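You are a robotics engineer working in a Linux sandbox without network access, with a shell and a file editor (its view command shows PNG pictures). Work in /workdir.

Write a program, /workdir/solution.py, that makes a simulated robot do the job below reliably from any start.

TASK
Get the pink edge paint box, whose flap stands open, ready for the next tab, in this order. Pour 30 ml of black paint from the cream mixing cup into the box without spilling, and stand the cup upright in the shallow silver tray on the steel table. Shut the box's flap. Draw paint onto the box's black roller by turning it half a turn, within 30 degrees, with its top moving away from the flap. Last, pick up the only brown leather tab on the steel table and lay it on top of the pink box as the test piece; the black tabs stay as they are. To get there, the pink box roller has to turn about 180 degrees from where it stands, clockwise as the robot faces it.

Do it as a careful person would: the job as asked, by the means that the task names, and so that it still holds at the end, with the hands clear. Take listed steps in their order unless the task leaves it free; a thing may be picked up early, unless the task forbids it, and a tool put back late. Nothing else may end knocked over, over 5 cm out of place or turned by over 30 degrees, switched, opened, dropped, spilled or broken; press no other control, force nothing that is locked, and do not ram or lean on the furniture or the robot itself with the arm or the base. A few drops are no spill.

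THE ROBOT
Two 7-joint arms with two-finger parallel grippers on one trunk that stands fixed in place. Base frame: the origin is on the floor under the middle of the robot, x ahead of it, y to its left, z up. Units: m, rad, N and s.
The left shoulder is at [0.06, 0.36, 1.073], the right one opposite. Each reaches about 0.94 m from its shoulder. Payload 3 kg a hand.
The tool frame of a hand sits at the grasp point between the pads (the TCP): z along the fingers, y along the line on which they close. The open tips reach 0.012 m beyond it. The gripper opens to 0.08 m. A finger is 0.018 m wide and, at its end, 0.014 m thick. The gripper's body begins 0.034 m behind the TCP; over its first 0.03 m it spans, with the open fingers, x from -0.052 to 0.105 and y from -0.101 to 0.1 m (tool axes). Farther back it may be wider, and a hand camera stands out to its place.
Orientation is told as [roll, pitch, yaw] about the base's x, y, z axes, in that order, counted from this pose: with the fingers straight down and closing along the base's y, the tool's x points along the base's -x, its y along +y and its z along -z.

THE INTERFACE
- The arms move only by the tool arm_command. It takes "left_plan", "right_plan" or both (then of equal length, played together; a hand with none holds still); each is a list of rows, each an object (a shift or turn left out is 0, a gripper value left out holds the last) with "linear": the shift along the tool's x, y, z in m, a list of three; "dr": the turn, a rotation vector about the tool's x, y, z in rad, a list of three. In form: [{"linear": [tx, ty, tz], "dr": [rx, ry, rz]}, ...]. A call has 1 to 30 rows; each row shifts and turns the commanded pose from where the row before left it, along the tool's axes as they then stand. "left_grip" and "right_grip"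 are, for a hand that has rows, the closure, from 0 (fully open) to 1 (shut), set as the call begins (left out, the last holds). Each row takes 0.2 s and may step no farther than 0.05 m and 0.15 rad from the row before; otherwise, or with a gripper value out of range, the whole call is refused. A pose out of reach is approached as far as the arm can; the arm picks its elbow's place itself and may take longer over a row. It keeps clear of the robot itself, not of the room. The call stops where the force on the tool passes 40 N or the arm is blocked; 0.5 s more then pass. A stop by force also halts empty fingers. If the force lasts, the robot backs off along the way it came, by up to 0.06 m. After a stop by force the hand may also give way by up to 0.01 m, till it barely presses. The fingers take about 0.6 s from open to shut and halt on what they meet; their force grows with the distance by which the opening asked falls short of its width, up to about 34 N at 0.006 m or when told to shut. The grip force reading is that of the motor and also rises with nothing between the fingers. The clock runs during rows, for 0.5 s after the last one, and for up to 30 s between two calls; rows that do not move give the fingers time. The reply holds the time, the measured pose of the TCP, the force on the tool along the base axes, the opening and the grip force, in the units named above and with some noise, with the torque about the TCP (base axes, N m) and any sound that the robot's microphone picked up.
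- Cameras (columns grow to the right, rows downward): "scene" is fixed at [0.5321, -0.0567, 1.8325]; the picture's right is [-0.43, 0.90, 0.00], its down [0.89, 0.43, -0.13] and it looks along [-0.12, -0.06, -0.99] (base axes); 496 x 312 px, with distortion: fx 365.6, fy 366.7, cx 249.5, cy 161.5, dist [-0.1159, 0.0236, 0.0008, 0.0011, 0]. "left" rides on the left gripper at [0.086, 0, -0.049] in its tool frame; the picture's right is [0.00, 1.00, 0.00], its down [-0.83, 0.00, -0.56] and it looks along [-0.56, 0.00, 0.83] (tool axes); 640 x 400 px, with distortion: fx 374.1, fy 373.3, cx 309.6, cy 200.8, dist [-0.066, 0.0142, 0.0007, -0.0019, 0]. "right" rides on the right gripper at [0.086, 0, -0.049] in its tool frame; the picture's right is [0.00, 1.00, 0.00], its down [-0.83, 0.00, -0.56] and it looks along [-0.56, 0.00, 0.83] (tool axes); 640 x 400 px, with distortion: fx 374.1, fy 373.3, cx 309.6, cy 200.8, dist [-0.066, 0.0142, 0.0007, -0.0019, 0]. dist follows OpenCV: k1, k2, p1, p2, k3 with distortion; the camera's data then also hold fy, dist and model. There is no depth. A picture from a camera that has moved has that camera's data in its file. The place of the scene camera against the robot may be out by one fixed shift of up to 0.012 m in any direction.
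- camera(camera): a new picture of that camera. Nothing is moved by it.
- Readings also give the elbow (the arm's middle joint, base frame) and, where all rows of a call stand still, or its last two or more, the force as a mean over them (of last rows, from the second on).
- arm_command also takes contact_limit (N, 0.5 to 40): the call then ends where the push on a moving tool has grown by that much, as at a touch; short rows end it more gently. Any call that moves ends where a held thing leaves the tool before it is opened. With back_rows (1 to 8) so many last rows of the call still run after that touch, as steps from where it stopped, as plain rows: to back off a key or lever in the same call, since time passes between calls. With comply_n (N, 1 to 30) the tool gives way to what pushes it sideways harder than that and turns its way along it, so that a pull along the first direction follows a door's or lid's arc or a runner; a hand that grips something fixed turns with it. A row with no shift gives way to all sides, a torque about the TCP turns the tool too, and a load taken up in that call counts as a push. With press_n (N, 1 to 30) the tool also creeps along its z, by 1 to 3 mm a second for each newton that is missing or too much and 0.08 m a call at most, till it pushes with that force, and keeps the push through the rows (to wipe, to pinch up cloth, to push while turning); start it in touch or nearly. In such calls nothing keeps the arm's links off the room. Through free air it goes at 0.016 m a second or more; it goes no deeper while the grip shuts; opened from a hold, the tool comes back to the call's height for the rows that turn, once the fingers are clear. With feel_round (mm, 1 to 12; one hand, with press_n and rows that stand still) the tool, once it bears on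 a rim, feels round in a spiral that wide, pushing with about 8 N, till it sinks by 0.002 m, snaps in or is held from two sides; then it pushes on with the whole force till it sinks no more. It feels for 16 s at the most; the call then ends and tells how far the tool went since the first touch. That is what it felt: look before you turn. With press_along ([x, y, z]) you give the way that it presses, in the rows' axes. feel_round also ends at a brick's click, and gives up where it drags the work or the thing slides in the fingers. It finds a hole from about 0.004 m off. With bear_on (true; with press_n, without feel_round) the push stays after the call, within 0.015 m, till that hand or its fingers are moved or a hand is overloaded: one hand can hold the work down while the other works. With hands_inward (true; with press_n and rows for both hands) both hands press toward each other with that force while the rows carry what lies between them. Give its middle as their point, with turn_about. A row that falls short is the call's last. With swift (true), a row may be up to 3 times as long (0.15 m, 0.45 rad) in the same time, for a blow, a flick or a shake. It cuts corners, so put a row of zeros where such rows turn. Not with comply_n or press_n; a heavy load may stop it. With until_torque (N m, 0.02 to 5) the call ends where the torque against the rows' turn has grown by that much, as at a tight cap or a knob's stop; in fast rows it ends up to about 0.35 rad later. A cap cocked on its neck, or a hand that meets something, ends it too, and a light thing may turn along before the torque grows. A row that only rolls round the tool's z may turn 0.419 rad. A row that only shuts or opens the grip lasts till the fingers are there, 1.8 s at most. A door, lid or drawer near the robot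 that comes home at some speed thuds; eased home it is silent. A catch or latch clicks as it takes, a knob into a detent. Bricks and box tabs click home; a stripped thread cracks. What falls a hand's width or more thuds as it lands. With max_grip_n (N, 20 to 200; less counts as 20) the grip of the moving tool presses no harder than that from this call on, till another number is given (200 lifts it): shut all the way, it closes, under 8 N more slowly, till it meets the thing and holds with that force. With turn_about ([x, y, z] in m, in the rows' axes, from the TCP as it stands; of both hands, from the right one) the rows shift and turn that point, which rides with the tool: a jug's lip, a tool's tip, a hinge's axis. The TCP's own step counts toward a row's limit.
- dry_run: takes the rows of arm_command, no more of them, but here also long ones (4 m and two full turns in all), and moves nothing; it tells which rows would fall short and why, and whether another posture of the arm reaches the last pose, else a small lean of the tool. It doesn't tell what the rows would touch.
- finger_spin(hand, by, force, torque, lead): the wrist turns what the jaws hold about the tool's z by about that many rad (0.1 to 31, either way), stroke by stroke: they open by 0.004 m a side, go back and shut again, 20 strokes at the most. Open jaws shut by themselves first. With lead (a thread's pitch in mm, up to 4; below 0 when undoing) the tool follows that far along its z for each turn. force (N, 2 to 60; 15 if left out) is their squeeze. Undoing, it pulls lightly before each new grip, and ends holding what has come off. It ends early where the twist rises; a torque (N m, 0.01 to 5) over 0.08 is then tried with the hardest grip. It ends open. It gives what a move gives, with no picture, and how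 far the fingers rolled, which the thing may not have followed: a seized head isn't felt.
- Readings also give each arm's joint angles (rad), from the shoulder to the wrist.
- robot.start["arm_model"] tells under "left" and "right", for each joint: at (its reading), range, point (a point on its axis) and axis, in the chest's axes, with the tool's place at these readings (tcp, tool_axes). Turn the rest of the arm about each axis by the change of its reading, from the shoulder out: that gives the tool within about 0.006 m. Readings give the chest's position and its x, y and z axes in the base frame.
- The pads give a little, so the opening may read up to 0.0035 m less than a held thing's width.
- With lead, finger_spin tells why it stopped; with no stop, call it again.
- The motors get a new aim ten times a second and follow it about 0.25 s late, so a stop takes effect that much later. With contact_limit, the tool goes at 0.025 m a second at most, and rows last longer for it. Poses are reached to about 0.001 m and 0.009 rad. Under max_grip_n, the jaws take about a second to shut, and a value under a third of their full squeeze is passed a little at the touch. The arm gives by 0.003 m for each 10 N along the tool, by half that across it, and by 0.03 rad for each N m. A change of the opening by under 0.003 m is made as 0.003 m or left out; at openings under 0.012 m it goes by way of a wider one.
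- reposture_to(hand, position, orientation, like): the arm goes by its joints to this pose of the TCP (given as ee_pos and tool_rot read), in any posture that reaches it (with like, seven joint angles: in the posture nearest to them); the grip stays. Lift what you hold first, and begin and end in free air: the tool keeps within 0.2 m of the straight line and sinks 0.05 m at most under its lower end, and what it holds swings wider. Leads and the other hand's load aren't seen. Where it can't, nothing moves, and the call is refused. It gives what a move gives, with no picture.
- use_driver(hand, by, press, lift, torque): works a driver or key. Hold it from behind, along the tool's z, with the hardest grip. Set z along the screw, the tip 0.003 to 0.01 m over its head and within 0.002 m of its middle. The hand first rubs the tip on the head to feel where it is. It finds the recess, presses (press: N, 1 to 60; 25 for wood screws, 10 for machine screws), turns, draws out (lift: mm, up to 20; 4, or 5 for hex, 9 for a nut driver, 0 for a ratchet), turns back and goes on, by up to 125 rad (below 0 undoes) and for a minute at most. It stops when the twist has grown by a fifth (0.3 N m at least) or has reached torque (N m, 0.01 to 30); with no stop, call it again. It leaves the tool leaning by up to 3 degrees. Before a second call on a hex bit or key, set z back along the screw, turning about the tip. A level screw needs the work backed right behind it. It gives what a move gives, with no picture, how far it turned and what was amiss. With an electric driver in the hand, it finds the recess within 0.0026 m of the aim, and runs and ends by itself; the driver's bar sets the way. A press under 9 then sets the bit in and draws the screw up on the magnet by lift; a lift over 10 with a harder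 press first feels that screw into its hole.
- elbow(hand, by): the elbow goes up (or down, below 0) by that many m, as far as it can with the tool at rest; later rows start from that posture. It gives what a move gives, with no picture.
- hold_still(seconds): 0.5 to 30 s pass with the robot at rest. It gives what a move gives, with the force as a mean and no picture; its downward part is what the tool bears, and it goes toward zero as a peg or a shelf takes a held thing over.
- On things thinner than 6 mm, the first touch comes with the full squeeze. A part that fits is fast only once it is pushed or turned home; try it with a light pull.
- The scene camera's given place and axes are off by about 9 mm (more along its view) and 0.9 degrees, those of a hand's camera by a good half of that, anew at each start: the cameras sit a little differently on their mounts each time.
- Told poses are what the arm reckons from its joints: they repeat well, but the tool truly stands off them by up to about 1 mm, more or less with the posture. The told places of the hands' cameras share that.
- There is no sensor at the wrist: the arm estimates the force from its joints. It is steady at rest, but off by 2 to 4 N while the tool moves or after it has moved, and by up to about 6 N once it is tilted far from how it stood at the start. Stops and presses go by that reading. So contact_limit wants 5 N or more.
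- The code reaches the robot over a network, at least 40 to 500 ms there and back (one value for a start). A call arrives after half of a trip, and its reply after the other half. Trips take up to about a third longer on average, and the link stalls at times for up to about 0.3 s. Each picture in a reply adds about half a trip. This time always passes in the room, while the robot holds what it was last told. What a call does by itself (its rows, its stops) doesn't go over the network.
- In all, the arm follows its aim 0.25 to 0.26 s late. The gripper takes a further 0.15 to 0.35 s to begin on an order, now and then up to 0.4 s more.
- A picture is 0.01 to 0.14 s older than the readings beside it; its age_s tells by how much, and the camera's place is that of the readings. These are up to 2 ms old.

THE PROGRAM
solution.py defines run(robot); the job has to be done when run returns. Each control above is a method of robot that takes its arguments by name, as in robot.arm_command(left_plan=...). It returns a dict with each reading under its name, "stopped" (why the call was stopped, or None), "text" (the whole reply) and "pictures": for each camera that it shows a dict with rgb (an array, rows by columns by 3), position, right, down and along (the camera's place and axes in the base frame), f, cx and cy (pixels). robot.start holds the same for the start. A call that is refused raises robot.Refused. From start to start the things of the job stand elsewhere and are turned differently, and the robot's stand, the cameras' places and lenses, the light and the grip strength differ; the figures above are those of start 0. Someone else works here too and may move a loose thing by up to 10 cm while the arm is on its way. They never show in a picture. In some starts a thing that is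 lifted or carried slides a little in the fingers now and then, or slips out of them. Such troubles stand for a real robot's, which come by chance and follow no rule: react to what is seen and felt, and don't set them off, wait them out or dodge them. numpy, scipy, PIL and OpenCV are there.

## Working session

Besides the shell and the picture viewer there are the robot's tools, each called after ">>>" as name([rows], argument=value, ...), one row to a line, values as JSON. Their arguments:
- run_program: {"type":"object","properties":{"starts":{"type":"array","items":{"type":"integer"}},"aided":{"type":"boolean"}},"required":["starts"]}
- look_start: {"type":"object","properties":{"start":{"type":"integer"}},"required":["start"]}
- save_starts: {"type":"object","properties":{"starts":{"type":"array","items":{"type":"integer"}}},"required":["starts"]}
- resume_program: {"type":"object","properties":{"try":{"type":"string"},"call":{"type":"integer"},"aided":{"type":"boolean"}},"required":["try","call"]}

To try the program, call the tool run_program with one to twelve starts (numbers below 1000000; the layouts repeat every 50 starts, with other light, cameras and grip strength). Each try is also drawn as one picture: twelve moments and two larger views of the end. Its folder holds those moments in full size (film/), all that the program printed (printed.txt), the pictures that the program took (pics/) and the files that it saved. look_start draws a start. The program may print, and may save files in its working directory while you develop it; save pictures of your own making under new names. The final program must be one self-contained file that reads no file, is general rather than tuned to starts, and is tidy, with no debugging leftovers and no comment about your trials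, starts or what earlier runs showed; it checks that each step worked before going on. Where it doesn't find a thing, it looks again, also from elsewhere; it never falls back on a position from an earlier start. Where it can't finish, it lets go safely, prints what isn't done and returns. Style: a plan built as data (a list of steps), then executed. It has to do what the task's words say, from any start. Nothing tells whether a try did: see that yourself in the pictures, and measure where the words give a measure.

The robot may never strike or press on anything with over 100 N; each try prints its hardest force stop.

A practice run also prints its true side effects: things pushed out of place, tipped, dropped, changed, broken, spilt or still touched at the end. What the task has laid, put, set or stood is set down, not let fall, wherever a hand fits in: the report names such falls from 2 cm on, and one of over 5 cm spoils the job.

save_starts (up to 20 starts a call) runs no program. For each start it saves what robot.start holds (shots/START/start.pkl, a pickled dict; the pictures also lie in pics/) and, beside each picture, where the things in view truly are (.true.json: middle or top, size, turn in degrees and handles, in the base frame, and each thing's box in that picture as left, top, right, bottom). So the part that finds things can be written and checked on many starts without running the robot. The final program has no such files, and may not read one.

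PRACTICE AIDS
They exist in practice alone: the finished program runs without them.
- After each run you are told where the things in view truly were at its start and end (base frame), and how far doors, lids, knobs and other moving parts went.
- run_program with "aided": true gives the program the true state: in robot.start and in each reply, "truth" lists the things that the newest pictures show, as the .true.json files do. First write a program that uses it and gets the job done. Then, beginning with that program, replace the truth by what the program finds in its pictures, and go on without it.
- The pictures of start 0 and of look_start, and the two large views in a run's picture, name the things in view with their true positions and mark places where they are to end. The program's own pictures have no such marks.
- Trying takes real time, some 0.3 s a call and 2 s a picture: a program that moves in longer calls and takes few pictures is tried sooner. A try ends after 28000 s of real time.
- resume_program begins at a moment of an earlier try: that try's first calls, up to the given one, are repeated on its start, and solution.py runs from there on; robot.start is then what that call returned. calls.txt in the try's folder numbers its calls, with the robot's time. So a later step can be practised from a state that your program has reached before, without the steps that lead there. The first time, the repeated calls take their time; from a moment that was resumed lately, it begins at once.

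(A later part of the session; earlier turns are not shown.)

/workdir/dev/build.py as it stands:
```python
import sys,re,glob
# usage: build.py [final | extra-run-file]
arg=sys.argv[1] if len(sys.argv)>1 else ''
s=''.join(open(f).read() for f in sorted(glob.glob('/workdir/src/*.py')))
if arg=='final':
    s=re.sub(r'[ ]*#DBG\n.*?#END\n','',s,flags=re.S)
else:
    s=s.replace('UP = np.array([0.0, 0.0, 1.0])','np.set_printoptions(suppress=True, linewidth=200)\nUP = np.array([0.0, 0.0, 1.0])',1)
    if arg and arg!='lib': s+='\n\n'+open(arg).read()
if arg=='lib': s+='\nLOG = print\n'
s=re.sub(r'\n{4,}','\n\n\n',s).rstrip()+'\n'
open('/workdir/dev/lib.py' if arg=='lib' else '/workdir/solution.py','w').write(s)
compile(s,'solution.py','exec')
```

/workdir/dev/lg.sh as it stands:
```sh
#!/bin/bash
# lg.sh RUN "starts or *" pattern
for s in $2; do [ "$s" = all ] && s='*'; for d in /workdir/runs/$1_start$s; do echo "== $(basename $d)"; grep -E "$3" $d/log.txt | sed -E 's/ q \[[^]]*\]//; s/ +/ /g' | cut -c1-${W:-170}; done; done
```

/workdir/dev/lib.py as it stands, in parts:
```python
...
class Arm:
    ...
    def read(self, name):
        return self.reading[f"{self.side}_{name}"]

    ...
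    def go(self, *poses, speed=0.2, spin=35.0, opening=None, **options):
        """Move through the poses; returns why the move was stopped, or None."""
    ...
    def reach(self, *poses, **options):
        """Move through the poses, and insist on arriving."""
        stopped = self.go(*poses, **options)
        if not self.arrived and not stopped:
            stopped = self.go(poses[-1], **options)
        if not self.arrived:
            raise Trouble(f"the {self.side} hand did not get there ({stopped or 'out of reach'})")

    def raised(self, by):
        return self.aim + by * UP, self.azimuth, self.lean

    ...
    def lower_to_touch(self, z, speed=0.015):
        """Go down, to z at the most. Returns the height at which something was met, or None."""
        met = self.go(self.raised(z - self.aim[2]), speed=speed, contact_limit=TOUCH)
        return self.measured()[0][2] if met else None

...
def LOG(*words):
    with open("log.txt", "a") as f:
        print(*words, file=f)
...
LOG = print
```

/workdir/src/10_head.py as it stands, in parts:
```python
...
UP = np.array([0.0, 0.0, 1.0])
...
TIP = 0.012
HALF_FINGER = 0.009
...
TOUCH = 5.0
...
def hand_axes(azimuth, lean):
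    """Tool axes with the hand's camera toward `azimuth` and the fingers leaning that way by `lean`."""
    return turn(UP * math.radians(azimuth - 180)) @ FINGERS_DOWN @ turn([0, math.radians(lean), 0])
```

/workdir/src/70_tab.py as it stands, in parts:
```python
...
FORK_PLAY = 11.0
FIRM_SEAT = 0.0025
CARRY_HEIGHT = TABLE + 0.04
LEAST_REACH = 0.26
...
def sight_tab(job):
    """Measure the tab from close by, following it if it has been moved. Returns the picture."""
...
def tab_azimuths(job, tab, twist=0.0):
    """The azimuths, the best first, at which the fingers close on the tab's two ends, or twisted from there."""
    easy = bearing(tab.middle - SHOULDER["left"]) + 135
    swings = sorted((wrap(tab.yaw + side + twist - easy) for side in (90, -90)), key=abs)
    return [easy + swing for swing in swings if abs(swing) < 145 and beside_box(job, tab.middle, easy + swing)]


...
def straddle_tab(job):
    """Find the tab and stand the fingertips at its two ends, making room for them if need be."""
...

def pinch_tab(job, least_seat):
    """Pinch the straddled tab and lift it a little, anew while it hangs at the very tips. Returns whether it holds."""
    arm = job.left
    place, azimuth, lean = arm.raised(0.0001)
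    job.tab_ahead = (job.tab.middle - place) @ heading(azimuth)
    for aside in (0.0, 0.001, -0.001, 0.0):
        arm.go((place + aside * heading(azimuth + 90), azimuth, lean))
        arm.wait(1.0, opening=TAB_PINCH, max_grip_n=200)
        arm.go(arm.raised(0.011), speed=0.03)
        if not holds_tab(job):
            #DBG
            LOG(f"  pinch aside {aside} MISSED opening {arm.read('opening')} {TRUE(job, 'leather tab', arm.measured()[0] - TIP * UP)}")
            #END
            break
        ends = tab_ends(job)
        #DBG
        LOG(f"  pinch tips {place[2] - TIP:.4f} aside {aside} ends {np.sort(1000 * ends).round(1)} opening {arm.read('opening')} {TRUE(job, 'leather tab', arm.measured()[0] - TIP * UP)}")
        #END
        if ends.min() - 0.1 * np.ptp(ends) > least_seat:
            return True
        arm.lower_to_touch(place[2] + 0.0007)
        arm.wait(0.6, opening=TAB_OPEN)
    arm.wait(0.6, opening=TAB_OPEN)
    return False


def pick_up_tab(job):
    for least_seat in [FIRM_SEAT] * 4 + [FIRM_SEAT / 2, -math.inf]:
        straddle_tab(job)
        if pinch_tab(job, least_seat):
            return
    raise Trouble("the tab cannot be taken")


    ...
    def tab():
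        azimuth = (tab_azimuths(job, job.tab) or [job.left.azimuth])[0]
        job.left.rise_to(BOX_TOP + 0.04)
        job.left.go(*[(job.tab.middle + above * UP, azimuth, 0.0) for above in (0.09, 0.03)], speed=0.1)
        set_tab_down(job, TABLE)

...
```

View /tmp/m.png

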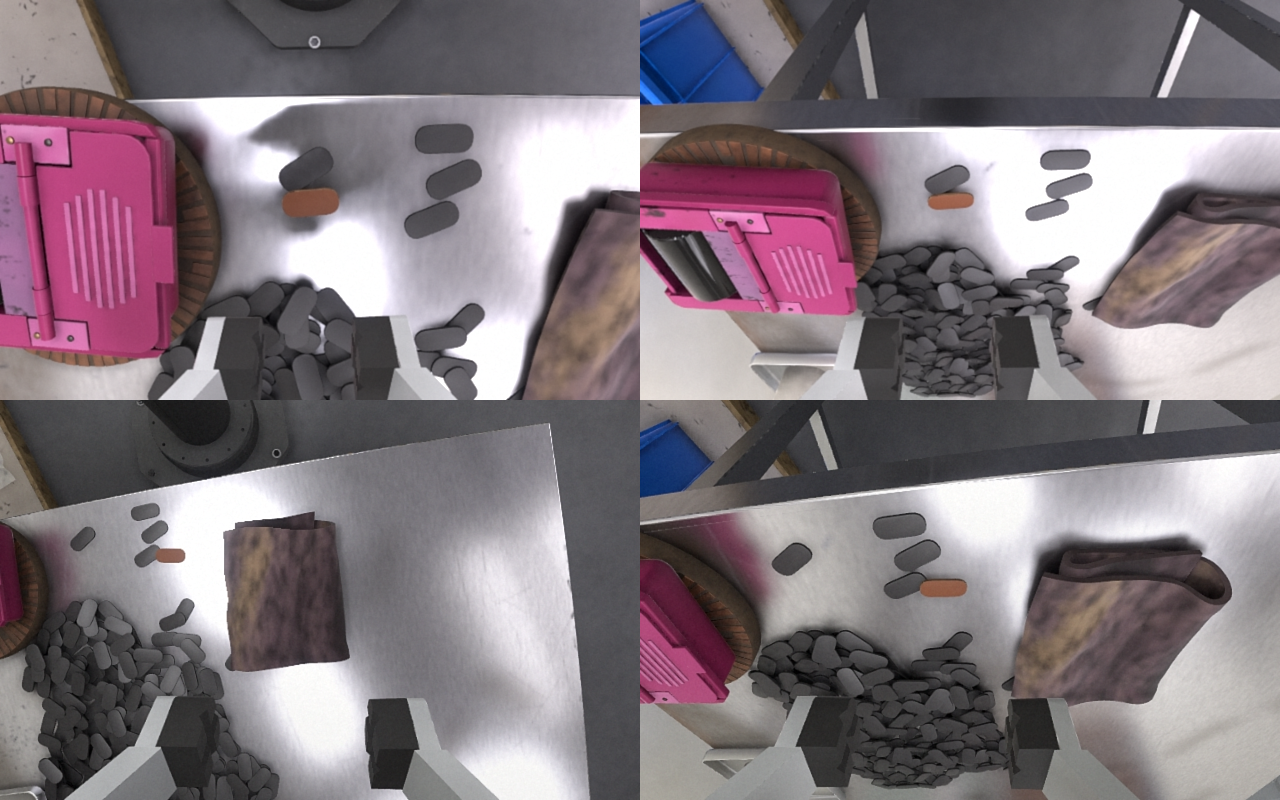

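```bash
cd /workdir; grep -n -B8 -A6 "MISSED" runs/041_start75/log.txt | sed -E 's/ q \[[^]]*\]//; s/ +/ /g' | cut -c1-200; grep -n -B3 -A3 "passed 40\|force" runs/041_start79/log.txt | sed -E 's/ q \[[^]]*\]//; s/ +/ /g' | cut -c1-200 | tail -30; cat dev/x_drop.py dev/x_tab.py
```

```text
190-l t=365.4 [0.5138 0.2245 0.7627] az 70 ln -0.2 err [0.4 0.1 0.1] 0.1 F [-1.0, -1.3, 0.5] op 0.03 
191-l t=366.8 [0.514 0.2246 0.7737] az 70 ln -0.2 err [-0.2 -0.1 -0.2] 0.1 F [0.0, -0.9, -1.4] op 0.03 
192- pinch tips 0.7507 aside -0.001 ends [1.5 6.8] opening 0.03 
193-l t=369.4 [0.5139 0.2245 0.7634] az 70 ln -0.2 err [-0. -0.6 0.1] 0.1 F [-1.1, -1.1, -0.7] op 0.03 
194-l t=371.2 [0.5139 0.2243 0.7634] az 70 ln -0.2 err [-0. -0.4 0.2] 0.4 F [-1.4, -1.5, -1.2] op 0.042 
195-l t=372.4 [0.5129 0.2251 0.7627] az 70 ln -0.2 err [-0.2 -0.2 -0.2] 0.3 F [1.0, -0.3, 0.2] op 0.0423 
196-l t=374.1 [0.5128 0.225 0.7626] az 70 ln -0.2 err [-0.5 0.6 -0. ] 0.3 F [-0.8, -0.2, -0.4] op 0.0373 MISS stopped in row 3 (left hand): the force on the tool passed its limit at 40 N (the readings
197-l t=375.5 [0.5123 0.2256 0.7736] az 70 ln 0.1 err [-0.5 -0.2 0.6] 0.1 F [1.1, -1.1, 0.0] op 0.0374 
198: pinch aside 0.0 MISSED opening 0.0374 
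199-l t=377.5 [0.5121 0.2255 0.7738] az 70 ln 0.1 err [-0.3 -0.2 0.4] 0.4 F [1.1, -0.1, 0.6] op 0.0424 
200-l t=378.8 [0.512 0.2254 0.832 ] az 70 ln 0.1 err [-0.9 -0.3 -0.3] 0.2 F [0.9, -1.0, 0.2] op 0.0424 
201-l t=380.4 [0.5093 0.2143 0.8704] az 70 ln 20.0 err [-0.8 0.8 -0.2] 0.3 F [-0.5, 1.3, 0.4] op 0.0424 
202- tabs [(0.36, [0.5139, 0.2279], 160), (0.34, [0.514, 0.2279], 160), (0.3, [0.5139, 0.2279], 160), (0.29, [0.5139, 0.2279], 160)]
203- tab [0.5139 0.2279 0.752 ] 160 
204-l t=382.7 [0.5126 0.2242 0.839 ] az 70 ln 0.0 err [0.2 0.2 0.1] 0.2 F [0.3, -0.5, -0.7] op 0.0424 
192-l t=333.8 [0.5061 0.2944 0.7624] az 59 ln 0.1 err [ 0. 0. -0.1] 0.2 F [0.8, -1.0, 1.5] op 0.042 
193-l t=335.7 [0.5061 0.2944 0.7624] az 59 ln 0.1 err [ 0. 0. -0.1] 0.2 F [1.7, -1.0, 0.6] op 0.0297 
194-l t=337.2 [0.5061 0.2944 0.7733] az 59 ln 0.1 err [-0.1 0.1 -0. ] 0.2 F [2.0, 0.7, -0.1] op 0.0297 
--
220- tab [0.509 0.2991 0.752 ] 149 
221-l t=375.4 [0.5069 0.2956 0.839 ] az 59 ln 0.0 err [-0. 0.1 0.2] 0.2 F [1.7, -1.1, 0.2] op 0.0423 
222-l t=379.3 [0.5069 0.2957 0.7671] az 59 ln 0.0 err [-0.5 -0.3 -0.6] 0.2 F [0.3, -1.0, 2.0] op 0.0423 
223:l t=382.5 [0.5067 0.2956 0.758 ] az 59 ln 0.0 err [-0.4 0.1 4.3] 0.1 F [1.5, -1.1, 1.6] op 0.0423 MISS stopped in row 10 (left hand): the force on the tool changed by as much as was asked; the 
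224-l t=383.8 [0.5063 0.2957 0.7624] az 59 ln -0.0 err [ 0. 0. -0.1] 0.1 F [1.9, -1.1, 1.6] op 0.0423 
225-l t=386.2 [0.5063 0.2957 0.7624] az 59 ln -0.0 err [0. 0. 0.] 0.5 F [1.2, -1.5, 0.4] op 0.0304 
226-l t=387.7 [0.5063 0.2957 0.7734] az 59 ln -0.0 err [ 0.5 -0.4 -0.6] 0.3 F [2.2, -0.5, 0.3] op 0.0304 
--
228-l t=390.1 [0.5065 0.2955 0.7631] az 59 ln -0.0 err [ 0.8 -0. -0.3] 0.3 F [0.1, -1.4, 2.5] op 0.0304 
229-l t=391.7 [0.5068 0.2955 0.763 ] az 59 ln -0.0 err [ 0.5 -0. -0.1] 0.3 F [0.5, -1.6, 2.2] op 0.0423 
230-l t=393.0 [0.5054 0.2962 0.7624] az 59 ln -0.0 err [ 0.1 -0.1 0.5] 0.3 F [1.0, -0.7, 1.6] op 0.0423 
231:l t=394.5 [0.5055 0.2962 0.7626] az 59 ln -0.0 err [-0.6 0.5 1.6] 0.3 F [0.4, 0.5, 1.5] op 0.028 MISS stopped in row 3 (left hand): the force on the tool passed its limit at 40 N (the readings
232-l t=395.9 [0.5049 0.2967 0.7752] az 59 ln 0.1 err [ 0.3 -0.4 -0.5] 0.4 F [1.5, -2.0, 1.3] op 0.0283 
233- pinch tips 0.7504 aside 0.001 ends [ 1.3 15.8] opening 0.0283 
234:l t=398.7 [0.505 0.2965 0.7631] az 59 ln 0.1 err [ 1. -0.3 1.2] 0.4 F [1.4, -0.3, 1.4] op 0.0283 MISS stopped in row 4 (left hand): the force on the tool changed by as much as was asked; the c
235-l t=400.3 [0.506 0.2962 0.7643] az 59 ln 0.1 err [-0.5 -0.1 0. ] 0.3 F [2.0, -1.6, 0.5] op 0.0423 
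236-l t=401.6 [0.5072 0.2952 0.7624] az 59 ln -0.0 err [-0.3 0.2 -0.1] 0.3 F [0.8, -2.3, 1.3] op 0.0423 
237-l t=404.2 [0.5071 0.2953 0.7624] az 59 ln -0.0 err [-0.2 -0.1 -0.1] 0.3 F [1.8, -0.6, 0.0] op 0.0304 
--
243-l t=415.1 [ 0.364 -0.1223 0.832 ] az 86 ln 0.0 err [1.4 0.2 0.2] 0.3 F [2.0, 0.1, 0.6] op 0.0304 
244- carried 
245-l t=417.1 [ 0.364 -0.1223 0.825 ] az 86 ln 0.0 err [-0.2 0. 0.1] 0.3 F [1.7, -1.0, 1.8] op 0.0304 
246:l t=420.3 [ 0.3639 -0.1223 0.815 ] az 86 ln 0.0 err [ 0.2 -0.2 5.1] 0.3 F [2.0, -0.6, 1.8] op 0.0304 MISS stopped in row 10 (left hand): the force on the tool changed by as much as was asked; the 
247- laying at [ 0.3641 -0.1225 0.8201] opening 0.0304
248-l t=421.5 [ 0.3641 -0.1225 0.8206] az 86 ln 0.3 err [ 0. 0. -0.5] 0.1 F [1.8, -0.5, 1.3] op 0.0304 
249-l t=423.5 [ 0.3641 -0.1225 0.8204] az 86 ln 0.3 err [ 0. 0. -0.3] 0.1 F [1.6, -1.1, 1.0] op 0.0423 
def dropper(offset):
    def step(job):
        arm = job.left
        if not holds_tab(job):
            pick_up_tab(job)
        arm.rise_to(0.83)
        place = np.array([*(job.box.top[:2] + offset), 0.83])
        az = easy_azimuth(place)
        arm.reach((place, az, 0.0), speed=0.15)
        arm.wait(1.0, opening=TAB_OPEN)
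        arm.rise_to(0.9)
        LOG("  free DROPPED at", place.round(3))
    return step

PLAN = [PLAN[0], PLAN[1], ("watch", lambda job: watch_box(job, job.right), 1), PLAN[5],
        ("drop on rag", dropper([0.08, 0.33]), 2), ("drop near box", dropper([-0.01, 0.125]), 3),
        ("drop on pile", dropper([0.2, 0.16]), 3), PLAN[7]]
def shut(job): job.box = replace(job.box)
PLAN = [PLAN[0], PLAN[1], ("watch", lambda job: watch_box(job, job.right), 1), PLAN[5], PLAN[7]]
```

```bash
cd /workdir; python - <<'E'
p='src/70_tab.py'
s=open(p).read()
s=s.replace("FIRM_SEAT = 0.0025\n","FIRM_SEAT, LEVEL_SEAT = 0.0025, 0.0045\n")
s=s.replace('''def pinch_tab(job, least_seat):
    """Pinch the straddled tab and lift it a little, anew while it hangs at the very tips. Returns whether it holds."""''','''def pinch_tab(job, least_seat, most_slant):
    """Pinch the straddled tab and lift it a little, anew while it hangs askew or at the tips. Returns whether it holds."""''')
s=s.replace("if ends.min() - 0.1 * np.ptp(ends) > least_seat:","if ends.min() > least_seat and np.ptp(ends) < most_slant:")
s=s.replace('''    for least_seat in [FIRM_SEAT] * 4 + [FIRM_SEAT / 2, -math.inf]:
        straddle_tab(job)
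        if pinch_tab(job, least_seat):''','''    for demands in [(FIRM_SEAT, LEVEL_SEAT)] * 6 + [(FIRM_SEAT / 2, LEVEL_SEAT), (-math.inf, math.inf)]:
        straddle_tab(job)
        if pinch_tab(job, *demands):''')
open(p,'w').write(s)
E
cat src/10_head.py; cat src/40_things.py
cat > dev/x_drag.py <<'E'
def drag_test(job):
    arm = job.left
    for lean, way in ((25.0, [0.0, 0.04, 0]), (25.0, [0.04, 0, 0]), (25.0, [-0.04, 0, 0]), (0.0, [0, -0.04, 0]), (10.0, [0, 0.04, 0])):
        sight_tab(job)
        start = job.tab.middle.copy()
        azimuth = (tab_azimuths(job, job.tab) or [180.0])[0]
        def toe(above):
            return job.tab.middle + [0, 0, above] - hand_axes(azimuth, lean) @ [-HALF_FINGER if lean else 0, 0, TIP], azimuth, lean
        arm.reach(toe(0.07), opening=0.0)
        arm.go(toe(0.004), contact_limit=TOUCH + 2)
        z = arm.lower_to_touch(toe(-0.006)[0][2], speed=0.004)
        LOG("  free touch", z and round(z - toe(0)[0][2], 4))
        arm.go((arm.aim + way - 0.001 * UP, azimuth, lean), speed=0.03)
        arm.go(arm.raised(0.02), speed=0.04)
        job.tab = replace(job.tab, middle=job.tab.middle + way)
        yaw = job.tab.yaw
        sight_tab(job)
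        LOG("  free dragged lean", lean, way, (job.tab.middle - start).round(4), round(yaw), round(job.tab.yaw))

PLAN = [PLAN[0], ("drag", drag_test, 1)]
E
python dev/build.py dev/x_drag.py
```

```text
"""Ready the edge paint box: pour, stand the cup in the tray, shut the flap, turn the roller, lay the tab."""
import itertools
import math
from dataclasses import dataclass, replace

import cv2
import numpy as np
from scipy.ndimage import gaussian_filter, gaussian_filter1d, map_coordinates
from scipy.optimize import brentq, least_squares
from scipy.spatial.transform import Rotation

UP = np.array([0.0, 0.0, 1.0])

# The robot. Lengths are in m and named angles in degrees.
FINGERS_DOWN = np.diag([-1.0, 1.0, -1.0])
SHOULDER = {"left": np.array([0.06, 0.36, 1.073]), "right": np.array([0.06, -0.36, 1.073])}
CAMERA_AT = np.array([0.086, 0.0, -0.049])
CAMERA_ALONG = np.array([-0.5623, 0.0, 0.827])
HAND_LENGTH, WRIST_OFFSET = 0.21, 0.088
EASY_STRETCH = (0.24, 0.68)
TIP = 0.012
HALF_FINGER = 0.009
FULL_OPENING = 0.08
TOUCH = 5.0
MOUNT_DOUBT = np.array([0.004, 0.004, 0.008, 0.01, 0.01, 0.01])

# The sizes of the things. On the box, u runs along the hinge and v from the roller to the fill opening.
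TABLE = 0.75
BOX_TOP = 0.808
HINGE = np.array([0.0, 0.011, 0.001])
FLAP_OPEN = 115.0
ROLLER_V = -0.030
ROLLER_RADIUS = 0.0187
CUP_HEIGHT = 0.09
CUP_RADIUS = 0.036
CUP_WALL = 0.0015
CUP_FLOOR = 0.002
CUP_TAPER = 0.008 / CUP_HEIGHT
TRAY_SIZE = (0.18, 0.13)
TRAY_RIM = TABLE + 0.016
TAB_SIZE = (0.031, 0.016)
TAB_THICKNESS = 0.002

# The job.
DOSE = 30.0
ROLLER_TURN = 180.0


class Trouble(Exception):
    """A step did not work."""


def turn(vector):
    return Rotation.from_rotvec(vector).as_matrix()


def heading(degrees):
    return np.array([math.cos(math.radians(degrees)), math.sin(math.radians(degrees)), 0.0])


def bearing(vector):
    return math.degrees(math.atan2(vector[1], vector[0]))


def wrap(degrees, period=360.0):
    return (degrees + period / 2) % period - period / 2


def hand_axes(azimuth, lean):
    """Tool axes with the hand's camera toward `azimuth` and the fingers leaning that way by `lean`."""
    return turn(UP * math.radians(azimuth - 180)) @ FINGERS_DOWN @ turn([0, math.radians(lean), 0])

# ---------------------------------------------------------------- the tray and the tab

@dataclass
class Flat:
    """Something flat: its middle and the heading of its long side."""
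    middle: np.ndarray
    yaw: float


TRAY_YAWS = np.arange(0.0, 180.0, 3.0)
TRAY_SHAPES = [outline(np.array(TRAY_SIZE) - 0.003, 0.012, yaw) for yaw in TRAY_YAWS]


def rough_trays(view, middle, half, cell, least=0.6, hidden=None):
    rim = np.array([middle[0], middle[1], TRAY_RIM])
    matches = match_outlines(view, rim, half, cell, TRAY_SHAPES, hidden, count=3)
    #DBG
    LOG(f"  tray {[(round(s, 2), p[:2].round(3).tolist(), float(TRAY_YAWS[k])) for s, p, k in matches]}")
    #END
    return [Flat(place, TRAY_YAWS[k]) for score, place, k in matches if score > least]


def brownness(rgb):
    red, green, blue = np.moveaxis(rgb, -1, 0)
    return np.minimum(1.5 * (red - green), np.minimum(red - blue, 5 * (green - blue) + 20)) / (red + 30)


def brown_tabs(view, middle, half, cell=0.0007):
    """The brown patches of a tab's size that lie at the height of `middle`, the brownest first."""
    colours, seen, places = view.level_map(middle, half, cell)
    cast = np.median(view.rgb[::4, ::4].reshape(-1, 3) / (view.rgb[::4, ::4].reshape(-1, 3).mean(1, keepdims=True) + 1), axis=0)
    brown = gaussian_filter(brownness(colours / np.clip(cast, 0.85, 1.15)), 1.0) * seen
    tabs = []
    for level in (0.1, 0.15, 0.2, 0.28, 0.36, 0.44):
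        _, labels, stats, _ = cv2.connectedComponentsWithStats((brown > level).astype(np.uint8))
        for k in np.flatnonzero(np.abs(stats[:, 4] * cell ** 2 / (0.9 * np.prod(TAB_SIZE)) - 1) < 0.45):
            patch = labels == k
            points = places[patch]
            spreads, axes = np.linalg.eigh(np.cov(points[:, :2].T))
            misfit = np.abs(3.7 * np.sqrt(spreads[::-1]) / TAB_SIZE - 1).max()
            near, round_it = (cv2.dilate(patch.astype(np.uint8), np.ones((2 * round(r / cell) + 1,) * 2)) for r in (0.002, 0.006))
            contrast = np.median(brown[patch]) - np.median(brown[round_it > near])
            if misfit < 0.25 and contrast > 0.16 and seen[near > 0].all():
                tabs.append((contrast - misfit, Flat(points.mean(0), bearing(axes[:, 1]))))
    #DBG
    LOG(f"  tabs {[(round(float(s), 2), t.middle[:2].round(4).tolist(), round(t.yaw)) for s, t in sorted(tabs, key=lambda t: -t[0])[:4]]}")
    #END
    return [tab for _, tab in sorted(tabs, key=lambda scored: -scored[0])]
```

>>> run_program(starts=[1], aided=true)

```text
start 1: the program ran to its end; ended at 104 s after 73 calls; force stops 0; side effects: none; picture: runs/042_start1/film.png
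truly, at the start (base frame, m): mixing cup middle [0.521, -0.254, 0.795], turned 64.0 degrees; edge paint box middle [0.36, -0.194, 0.788], turned -95.0 degrees; drying tray middle [0.921, -0.191, 0.758], turned -2.0 degrees; pink paint box flap middle [0.36, -0.195, 0.838], turned to 115.0 degrees (shut 0.0, open 115.0); pink box roller middle [0.358, -0.224, 0.794], turned to 0.0 degrees (shut 0.0, open 360.0); leather tab middle [0.447, 0.014, 0.753], turned -79.0 degrees; leather tab middle [0.478, -0.017, 0.761], turned 74.0 degrees; leather tab middle [0.439, 0.028, 0.751], turned -40.0 degrees; leather tab middle [0.462, -0.042, 0.761], turned -64.0 degrees; leather tab middle [0.37, 0.003, 0.751], turned -68.0 degrees; leather tab middle [0.441, -0.044, 0.758], turned 54.0 degrees; leather tab middle [0.47, 0.025, 0.752], turned 75.0 degrees; leather tab middle [0.482, 0.03, 0.754], turned 33.0 degrees; leather tab middle [0.485, -0.04, 0.763], turned 6.0 degrees; leather tab middle [0.465, 0.002, 0.751], turned -96.0 degrees; leather tab middle [0.488, -0.025, 0.759], turned -56.0 degrees
truly, at the end (base frame, m): mixing cup middle [0.521, -0.254, 0.795], turned 64.0 degrees; edge paint box middle [0.36, -0.194, 0.788], turned -95.0 degrees; drying tray middle [0.921, -0.191, 0.758], turned -2.0 degrees; pink paint box flap middle [0.36, -0.195, 0.838], turned to 115.0 degrees (shut 0.0, open 115.0); pink box roller middle [0.358, -0.224, 0.794], turned to 0.0 degrees (shut 0.0, open 360.0); leather tab middle [0.342, 0.25, 0.751], turned 104.0 degrees; wiping rag middle [0.436, 0.143, 0.76], its own corners [[0.357, 0.187, 0.759], [0.362, 0.091, 0.762], [0.509, 0.07, 0.757], [0.502, 0.163, 0.76]], 39% lying open; leather tab middle [0.594, 0.048,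 0.754], turned 14.0 degrees; leather tab middle [0.552, -0.022, 0.754], turned -45.0 degrees; leather tab middle [0.518, -0.043, 0.754], turned -43.0 degrees; leather tab middle [0.47, -0.069, 0.759], turned 14.0 degrees; leather tab middle [0.447, -0.075, 0.751], turned -46.0 degrees; leather tab middle [0.524, -0.045, 0.757], turned -32.0 degrees; leather tab middle [0.598, 0.008, 0.753], turned -38.0 degrees; leather tab middle [0.49, -0.066, 0.755], turned 32.0 degrees; leather tab middle [0.547, -0.041, 0.757], turned -40.0 degrees
truly, parts that move: pink paint box flap turns from 0 (shut) to 115 (open) degrees: 115 at the start, 115 to 115 on the way, 115 at the end; pink box roller turns from 0 (shut) to 360 (open) degrees: 0 at the start, 0 to 0 on the way, 0 at the end
Done.
```

```bash
cd /workdir; W=200 dev/lg.sh 042 1 "free|  tab "
```

```text
== 042_start1
 tab [0.3358 0.2217 0.752 ] 96 TRUE err [-0.2 -0.3 1. ] yaw 96.0 tilt 0
 free touch 0.0001
 tab [0.3387 0.2369 0.752 ] 103 TRUE err [-0.3 -0.1 1. ] yaw 103.0 tilt 0
 free dragged lean 25.0 [0.0, 0.04, 0] [ 0.0028 0.0152 -0. ] 96 103
 tab [0.3387 0.2368 0.752 ] 103 TRUE err [-0.3 -0.2 1. ] yaw 103.0 tilt 0
 free touch 0.0001
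 tab [0.3393 0.2369 0.752 ] 102 TRUE err [ 0.3 -0.1 1. ] yaw 103.0 tilt 0
 free dragged lean 25.0 [0.04, 0, 0] [ 0.0007 0.0002 -0. ] 103 102
 tab [0.3394 0.2368 0.752 ] 103 TRUE err [ 0.4 -0.2 1. ] yaw 103.0 tilt 0
 free touch 0.0002
 tab [0.3391 0.2368 0.752 ] 102 TRUE err [ 0.1 -0.2 1. ] yaw 103.0 tilt 0
 free dragged lean 25.0 [-0.04, 0, 0] [-0.0003 -0. -0. ] 103 102
 tab [0.3389 0.2367 0.752 ] 102 TRUE err [-0.1 -0.3 1. ] yaw 103.0 tilt 0
 free touch 0.0002
 tab [0.3396 0.2297 0.752 ] 103 TRUE err [-0.4 -0.3 1. ] yaw 103.0 tilt 0
 free dragged lean 0.0 [0, -0.04, 0] [ 0.0007 -0.007 0. ] 102 103
 tab [0.3396 0.2298 0.752 ] 103 TRUE err [-0.4 -0.2 1. ] yaw 103.0 tilt 0
 free touch 0.0004
 tab [0.3416 0.2498 0.752 ] 104 TRUE err [-0.4 -0.2 1. ] yaw 104.0 tilt 0
 free dragged lean 10.0 [0, 0.04, 0] [ 0.002 0.02 -0. ] 103 104
```

```bash
cd /workdir; python dev/build.py final; sed -n '/^def pick_up_cup/,/^# -* the tab$/p' solution.py
```

```text
def pick_up_cup(job):
    arm = job.right
    if holds_cup(job):
        return
    job.cup_in_hand = None
    places = [job.cup_stood.rim] if job.cup_stood else rough_cups(job.overview, WORKPLACE, 0.45, 0.003)
    cup = look_for_cup(job, arm, places)
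    for _ in range(5):
        job.cup_stood = cup
        arm.reach(cup_grasp(cup, 0.06), opening=FULL_OPENING, max_grip_n=200)
        seen = standing_cup(arm.look(), cup.rim, 0.04)
        if seen and np.linalg.norm(seen.rim - cup.rim) < 0.01:
            break
        cup = seen or look_for_cup(job, arm, [cup.rim])
    else:
        raise Trouble("the cup does not stay in its place")
    job.cup_stood = cup = seen
    arm.reach(cup_grasp(cup, 0.035))
    blocked = arm.go(cup_grasp(cup), contact_limit=TOUCH + 2)
    between = not blocked and fit_cup(arm.look(), cup, (0.005, 0.003, 0.01, 0.001), (14, 9, 6, 4))
    if between and np.linalg.norm((between.rim - cup.rim)[:2]) < 0.004:
        arm.wait(1.6, opening=0.0)
    if not 0.055 < arm.read("opening") < 0.075:
        arm.wait(1.0, opening=FULL_OPENING)
        arm.go(cup_grasp(cup, 0.08), speed=0.1)
        raise Trouble("the cup was not between the fingers")
    note_held(job, replace(between, squash=0.05))
    arm.reach(arm.raised(0.02), arm.raised(0.11), speed=0.08)
    measure_paint(job)


def tip_cup(job, tilt, onset):
    """Tilt the cup that far over the fill opening until it stops running, and bring it back upright."""
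    def lip(ahead=0.0, above=0.0):
        return job.box.at(-0.012, 0.037, 0.047) + ahead * heading(wrap(job.box.yaw, 180)) + above * UP

    arm, start = job.right, job.right.pose
    dry = min(onset - 12, 50.0)
    for _ in range(4):
        arm.reach(pouring(job, lip(0.12, 0.11), min(dry, 35.0)), pouring(job, lip(0.05, 0.08), dry), speed=0.1, spin=18)
        if box_shift(job, job.left, 0.006) < 0.006:
            break
    else:
        raise Trouble("the box does not stay in its place")
    arm.reach(pouring(job, lip(0.0, 0.03), dry), pouring(job, lip(0.0, 0.008), dry + 3), speed=0.06, spin=10)
    down = [pouring(job, lip(), t) for t in np.linspace(onset - 4, tilt, 6)]
    try:
        arm.reach(down[0], speed=0.03, spin=8)
        arm.reach(*down[1:], spin=3)
        arm.wait(POUR_SECONDS)
    finally:
        arm.go(*down[::-1], pouring(job, lip(0.0, 0.008), dry + 3), *[pouring(job, lip(0.0, 0.008), dry + 3)] * 5, spin=12)
    arm.reach(pouring(job, lip(0.0, 0.03), dry), pouring(job, lip(0.05, 0.08), dry),
              pouring(job, lip(0.12, 0.11), min(dry, 35.0)), start, speed=0.1, spin=18)


def pour(job):
    pick_up_cup(job)
    watch_box(job, job.left)
    arm = job.right
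    arm.rise_to(BOX_TOP + 0.12, speed=0.08)
    rim = job.box.top + [0.0, 0.0, 0.14] + max(0.16, 0.52 - job.box.top[0]) * heading(0)
    arm.reach(carrying(job, rim, CUP_AZIMUTH), speed=0.1, spin=10)
    arm.wait(1.0)
    left = measure_paint(job)
    if job.full is None:
        job.full = left
    for _ in range(7):
        missing = DOSE - (job.full - left)
        if missing < 1.7:
            break
        wanted = left - missing + (6.0 if missing > 15 else 1.6)
        tilt = tilt_to_keep(wanted) + job.extra_tilt
        tip_cup(job, tilt, tilt_to_keep(left))
        arm.wait(3.0)
        before, left = left, measure_paint(job)
        fell_short = np.clip(tilt_to_keep(wanted) - tilt_to_keep(left), -4, 4)
        job.extra_tilt += fell_short - 0.6 * np.clip(fell_short, -0.8, 0.8) + (0.3 if before - left < 1 else 0.0)
    print(f"Poured {job.full - left:.1f} ml.")
    if abs(job.full - left - DOSE) > 4:
        raise Trouble(f"{job.full - left:.0f} ml went into the box")


def hidden_by_cup(job, view):
    """Mask of what the held cup and the fingers cover in the right hand's picture."""
    mask = np.zeros(view.rgb.shape[:2], np.uint8)
    rim = held_cup(job).outlines(view)[0]
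    cv2.fillConvexPoly(mask, cv2.convexHull((rim + 12 * outward(rim)).astype(np.int32)), 1)
    return mask


def look_for_tray(job, first):
    def places():
        yield from (tray.middle for tray in first)
        yield from (tray.middle for tray in rough_trays(job.scene(), WORKPLACE, 0.45, 0.003))
        yield from SWEEP[1:3]

    arm = job.right
    for place in places():
        if not 0.55 < np.linalg.norm(place[:2] - SHOULDER["right"][:2]) < 1.0:
            continue
        arm.go(carrying(job, np.array([place[0], place[1], TABLE + 0.3]) - 0.14 * heading(CUP_AZIMUTH), CUP_AZIMUTH),
               speed=0.12, spin=10)
        view = arm.look()
        trays = rough_trays(view, place, 0.12, 0.002, hidden=hidden_by_cup(job, view))
        if trays:
            return trays[0]
    raise Trouble("the tray is not to be seen")


def in_tray(tray, place):
    """A place in the tray's own axes."""
    return (turn(UP * math.radians(tray.yaw)).T @ (place - tray.middle))[:2]


def set_cup_down(job, foot, azimuth):
    """Lower the held cup until it stands at `foot`, and let go of it."""
    arm = job.right
    arm.reach(carrying(job, foot + (CUP_HEIGHT + 0.022) * UP, azimuth), speed=0.08, spin=10)
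    for _ in range(2):
        met = arm.lower_to_touch(arm.aim[2] - (held_cup(job).foot[2] - foot[2]) - 0.008, speed=0.01)
        if met and held_cup(job).foot[2] < foot[2] + 0.006:
            break
    else:
        arm.go(arm.raised(0.05), speed=0.08)
        raise Trouble("the cup did not come to stand at the right height")
    job.cup_stood, job.cup_in_hand = held_cup(job), None
    arm.wait(1.2, opening=FULL_OPENING)
    arm.go(arm.raised(0.035), speed=0.05)
    arm.go(arm.raised(0.04), speed=0.1)


def stand_cup_in_tray(job):
    pick_up_cup(job)
    arm = job.right
    for _ in range(4):
        job.tray = look_for_tray(job, [job.tray] if job.tray else rough_trays(job.overview, WORKPLACE, 0.45, 0.003))
        nearer = np.clip(0.1 * in_tray(job.tray, SHOULDER["right"]), [-0.025, -0.012], [0.025, 0.012])
        foot = job.tray.middle + turn(UP * math.radians(job.tray.yaw)) @ [*nearer, TABLE + 0.001 - TRAY_RIM]
        arm.reach(carrying(job, foot + (CUP_HEIGHT + 0.06) * UP, 360.0), speed=0.12, spin=10)
        measure_paint(job)
        view = arm.look()
        shape = outline(np.array(TRAY_SIZE) - 0.003, 0.012, job.tray.yaw)
        score = match_outlines(view, job.tray.middle, 0.006, 0.001, [shape], hidden_by_cup(job, view))[0][0]
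        if score > 0.2:
            break
    else:
        raise Trouble("the tray does not stay in its place")
    set_cup_down(job, foot, 360.0)
    arm.roam(arm.viewpoint(job.tray.middle, 0.3, CUP_AZIMUTH, 25))
    view = arm.look()
    cup, trays = standing_cup(view, job.cup_stood.rim, 0.03), rough_trays(view, job.tray.middle, 0.05, 0.002, 0.5)
    if not cup or not trays or (np.abs(in_tray(trays[0], cup.foot)) > np.array(TRAY_SIZE) / 2 - 0.03).any():
        raise Trouble("the cup is not seen standing in the tray")
    watch_box(job, arm)


# ---------------------------------------------------------------- the flap and the roller

# The closed fingers' way, as (v, z) of their tips, from behind the open flap to just over the shut one.
FLAP_WAY = [(-0.04, 0.035), (0.015, 0.035), (0.025, 0.03), (0.035, 0.02), (0.043, 0.01)]
ROLLER_STROKES = 4
ROLLER_PRESS = 0.0015


def flap_covers_opening(job, view):
    spots = job.box.place([(u, v, 0.0) for u in np.linspace(-0.03, 0.03, 9) for v in np.linspace(0.02, 0.052, 7)])
    columns, rows = np.clip(view.project(spots).round().astype(int), 0, np.array(view.rgb.shape[1::-1]) - 1).T
    rgb = view.rgb[rows, columns]
    return (pinkness(rgb) > 0.12 * rgb[:, 0] + 6).mean() > 0.7


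def shut_flap(job):
    arm = job.left
    hover_over_box(job, arm, FLAP_WAY[0][0], opening=0.0, max_grip_n=20)
    arm.reach(*[fingertips(job, arm, v, z) for v, z in FLAP_WAY], speed=0.04)
    for _ in range(2):
        met = arm.lower_to_touch(BOX_TOP + TIP - 0.005, speed=0.01)
        shut = met and met < BOX_TOP + TIP + 0.003
        if shut:
            break
    arm.go(arm.raised(0.03), fingertips(job, arm, 0.02, 0.1), speed=0.1)
    if not shut or not flap_covers_opening(job, arm.look()):
        raise Trouble("the flap is not shut")
    job.box = replace(job.box, flap=0.0)


def turn_roller(job):
    """Stroke the roller's top away from the flap with the closed fingers."""
    arm, top = job.left, 0.005
    hover_over_box(job, arm, ROLLER_V, opening=0.0)
    stroke = math.radians(ROLLER_TURN) * ROLLER_RADIUS / ROLLER_STROKES
    for _ in range(ROLLER_STROKES + 3):
        length = min(stroke, math.radians(ROLLER_TURN - job.rolled) * ROLLER_RADIUS)
        if length < 0.003:
            break
        arm.reach(fingertips(job, arm, ROLLER_V + length / 2, top + 0.008), speed=0.08)
        met = arm.lower_to_touch(BOX_TOP + TIP + top - 0.004, speed=0.01)
        if met and met < BOX_TOP + TIP + top + 0.003:
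            arm.go(arm.raised(-ROLLER_PRESS), speed=0.005)
            start = arm.measured()[0]
            arm.go((arm.aim + job.box.at(0, -length) - job.box.top, arm.azimuth, 0.0), speed=0.015)
            job.rolled += math.degrees((start - arm.measured()[0]) @ heading(job.box.yaw + 90) / ROLLER_RADIUS)
        arm.go(arm.raised(0.009), speed=0.03)
    arm.go(fingertips(job, arm, 0.0, 0.1), speed=0.1)
    if box_shift(job, arm) > 0.02 or abs(job.rolled - ROLLER_TURN) > 15:
        raise Trouble("the roller has not followed the fingers")
    print(f"Turned the roller by {job.rolled:.0f} degrees.")


# ---------------------------------------------------------------- the tab
```

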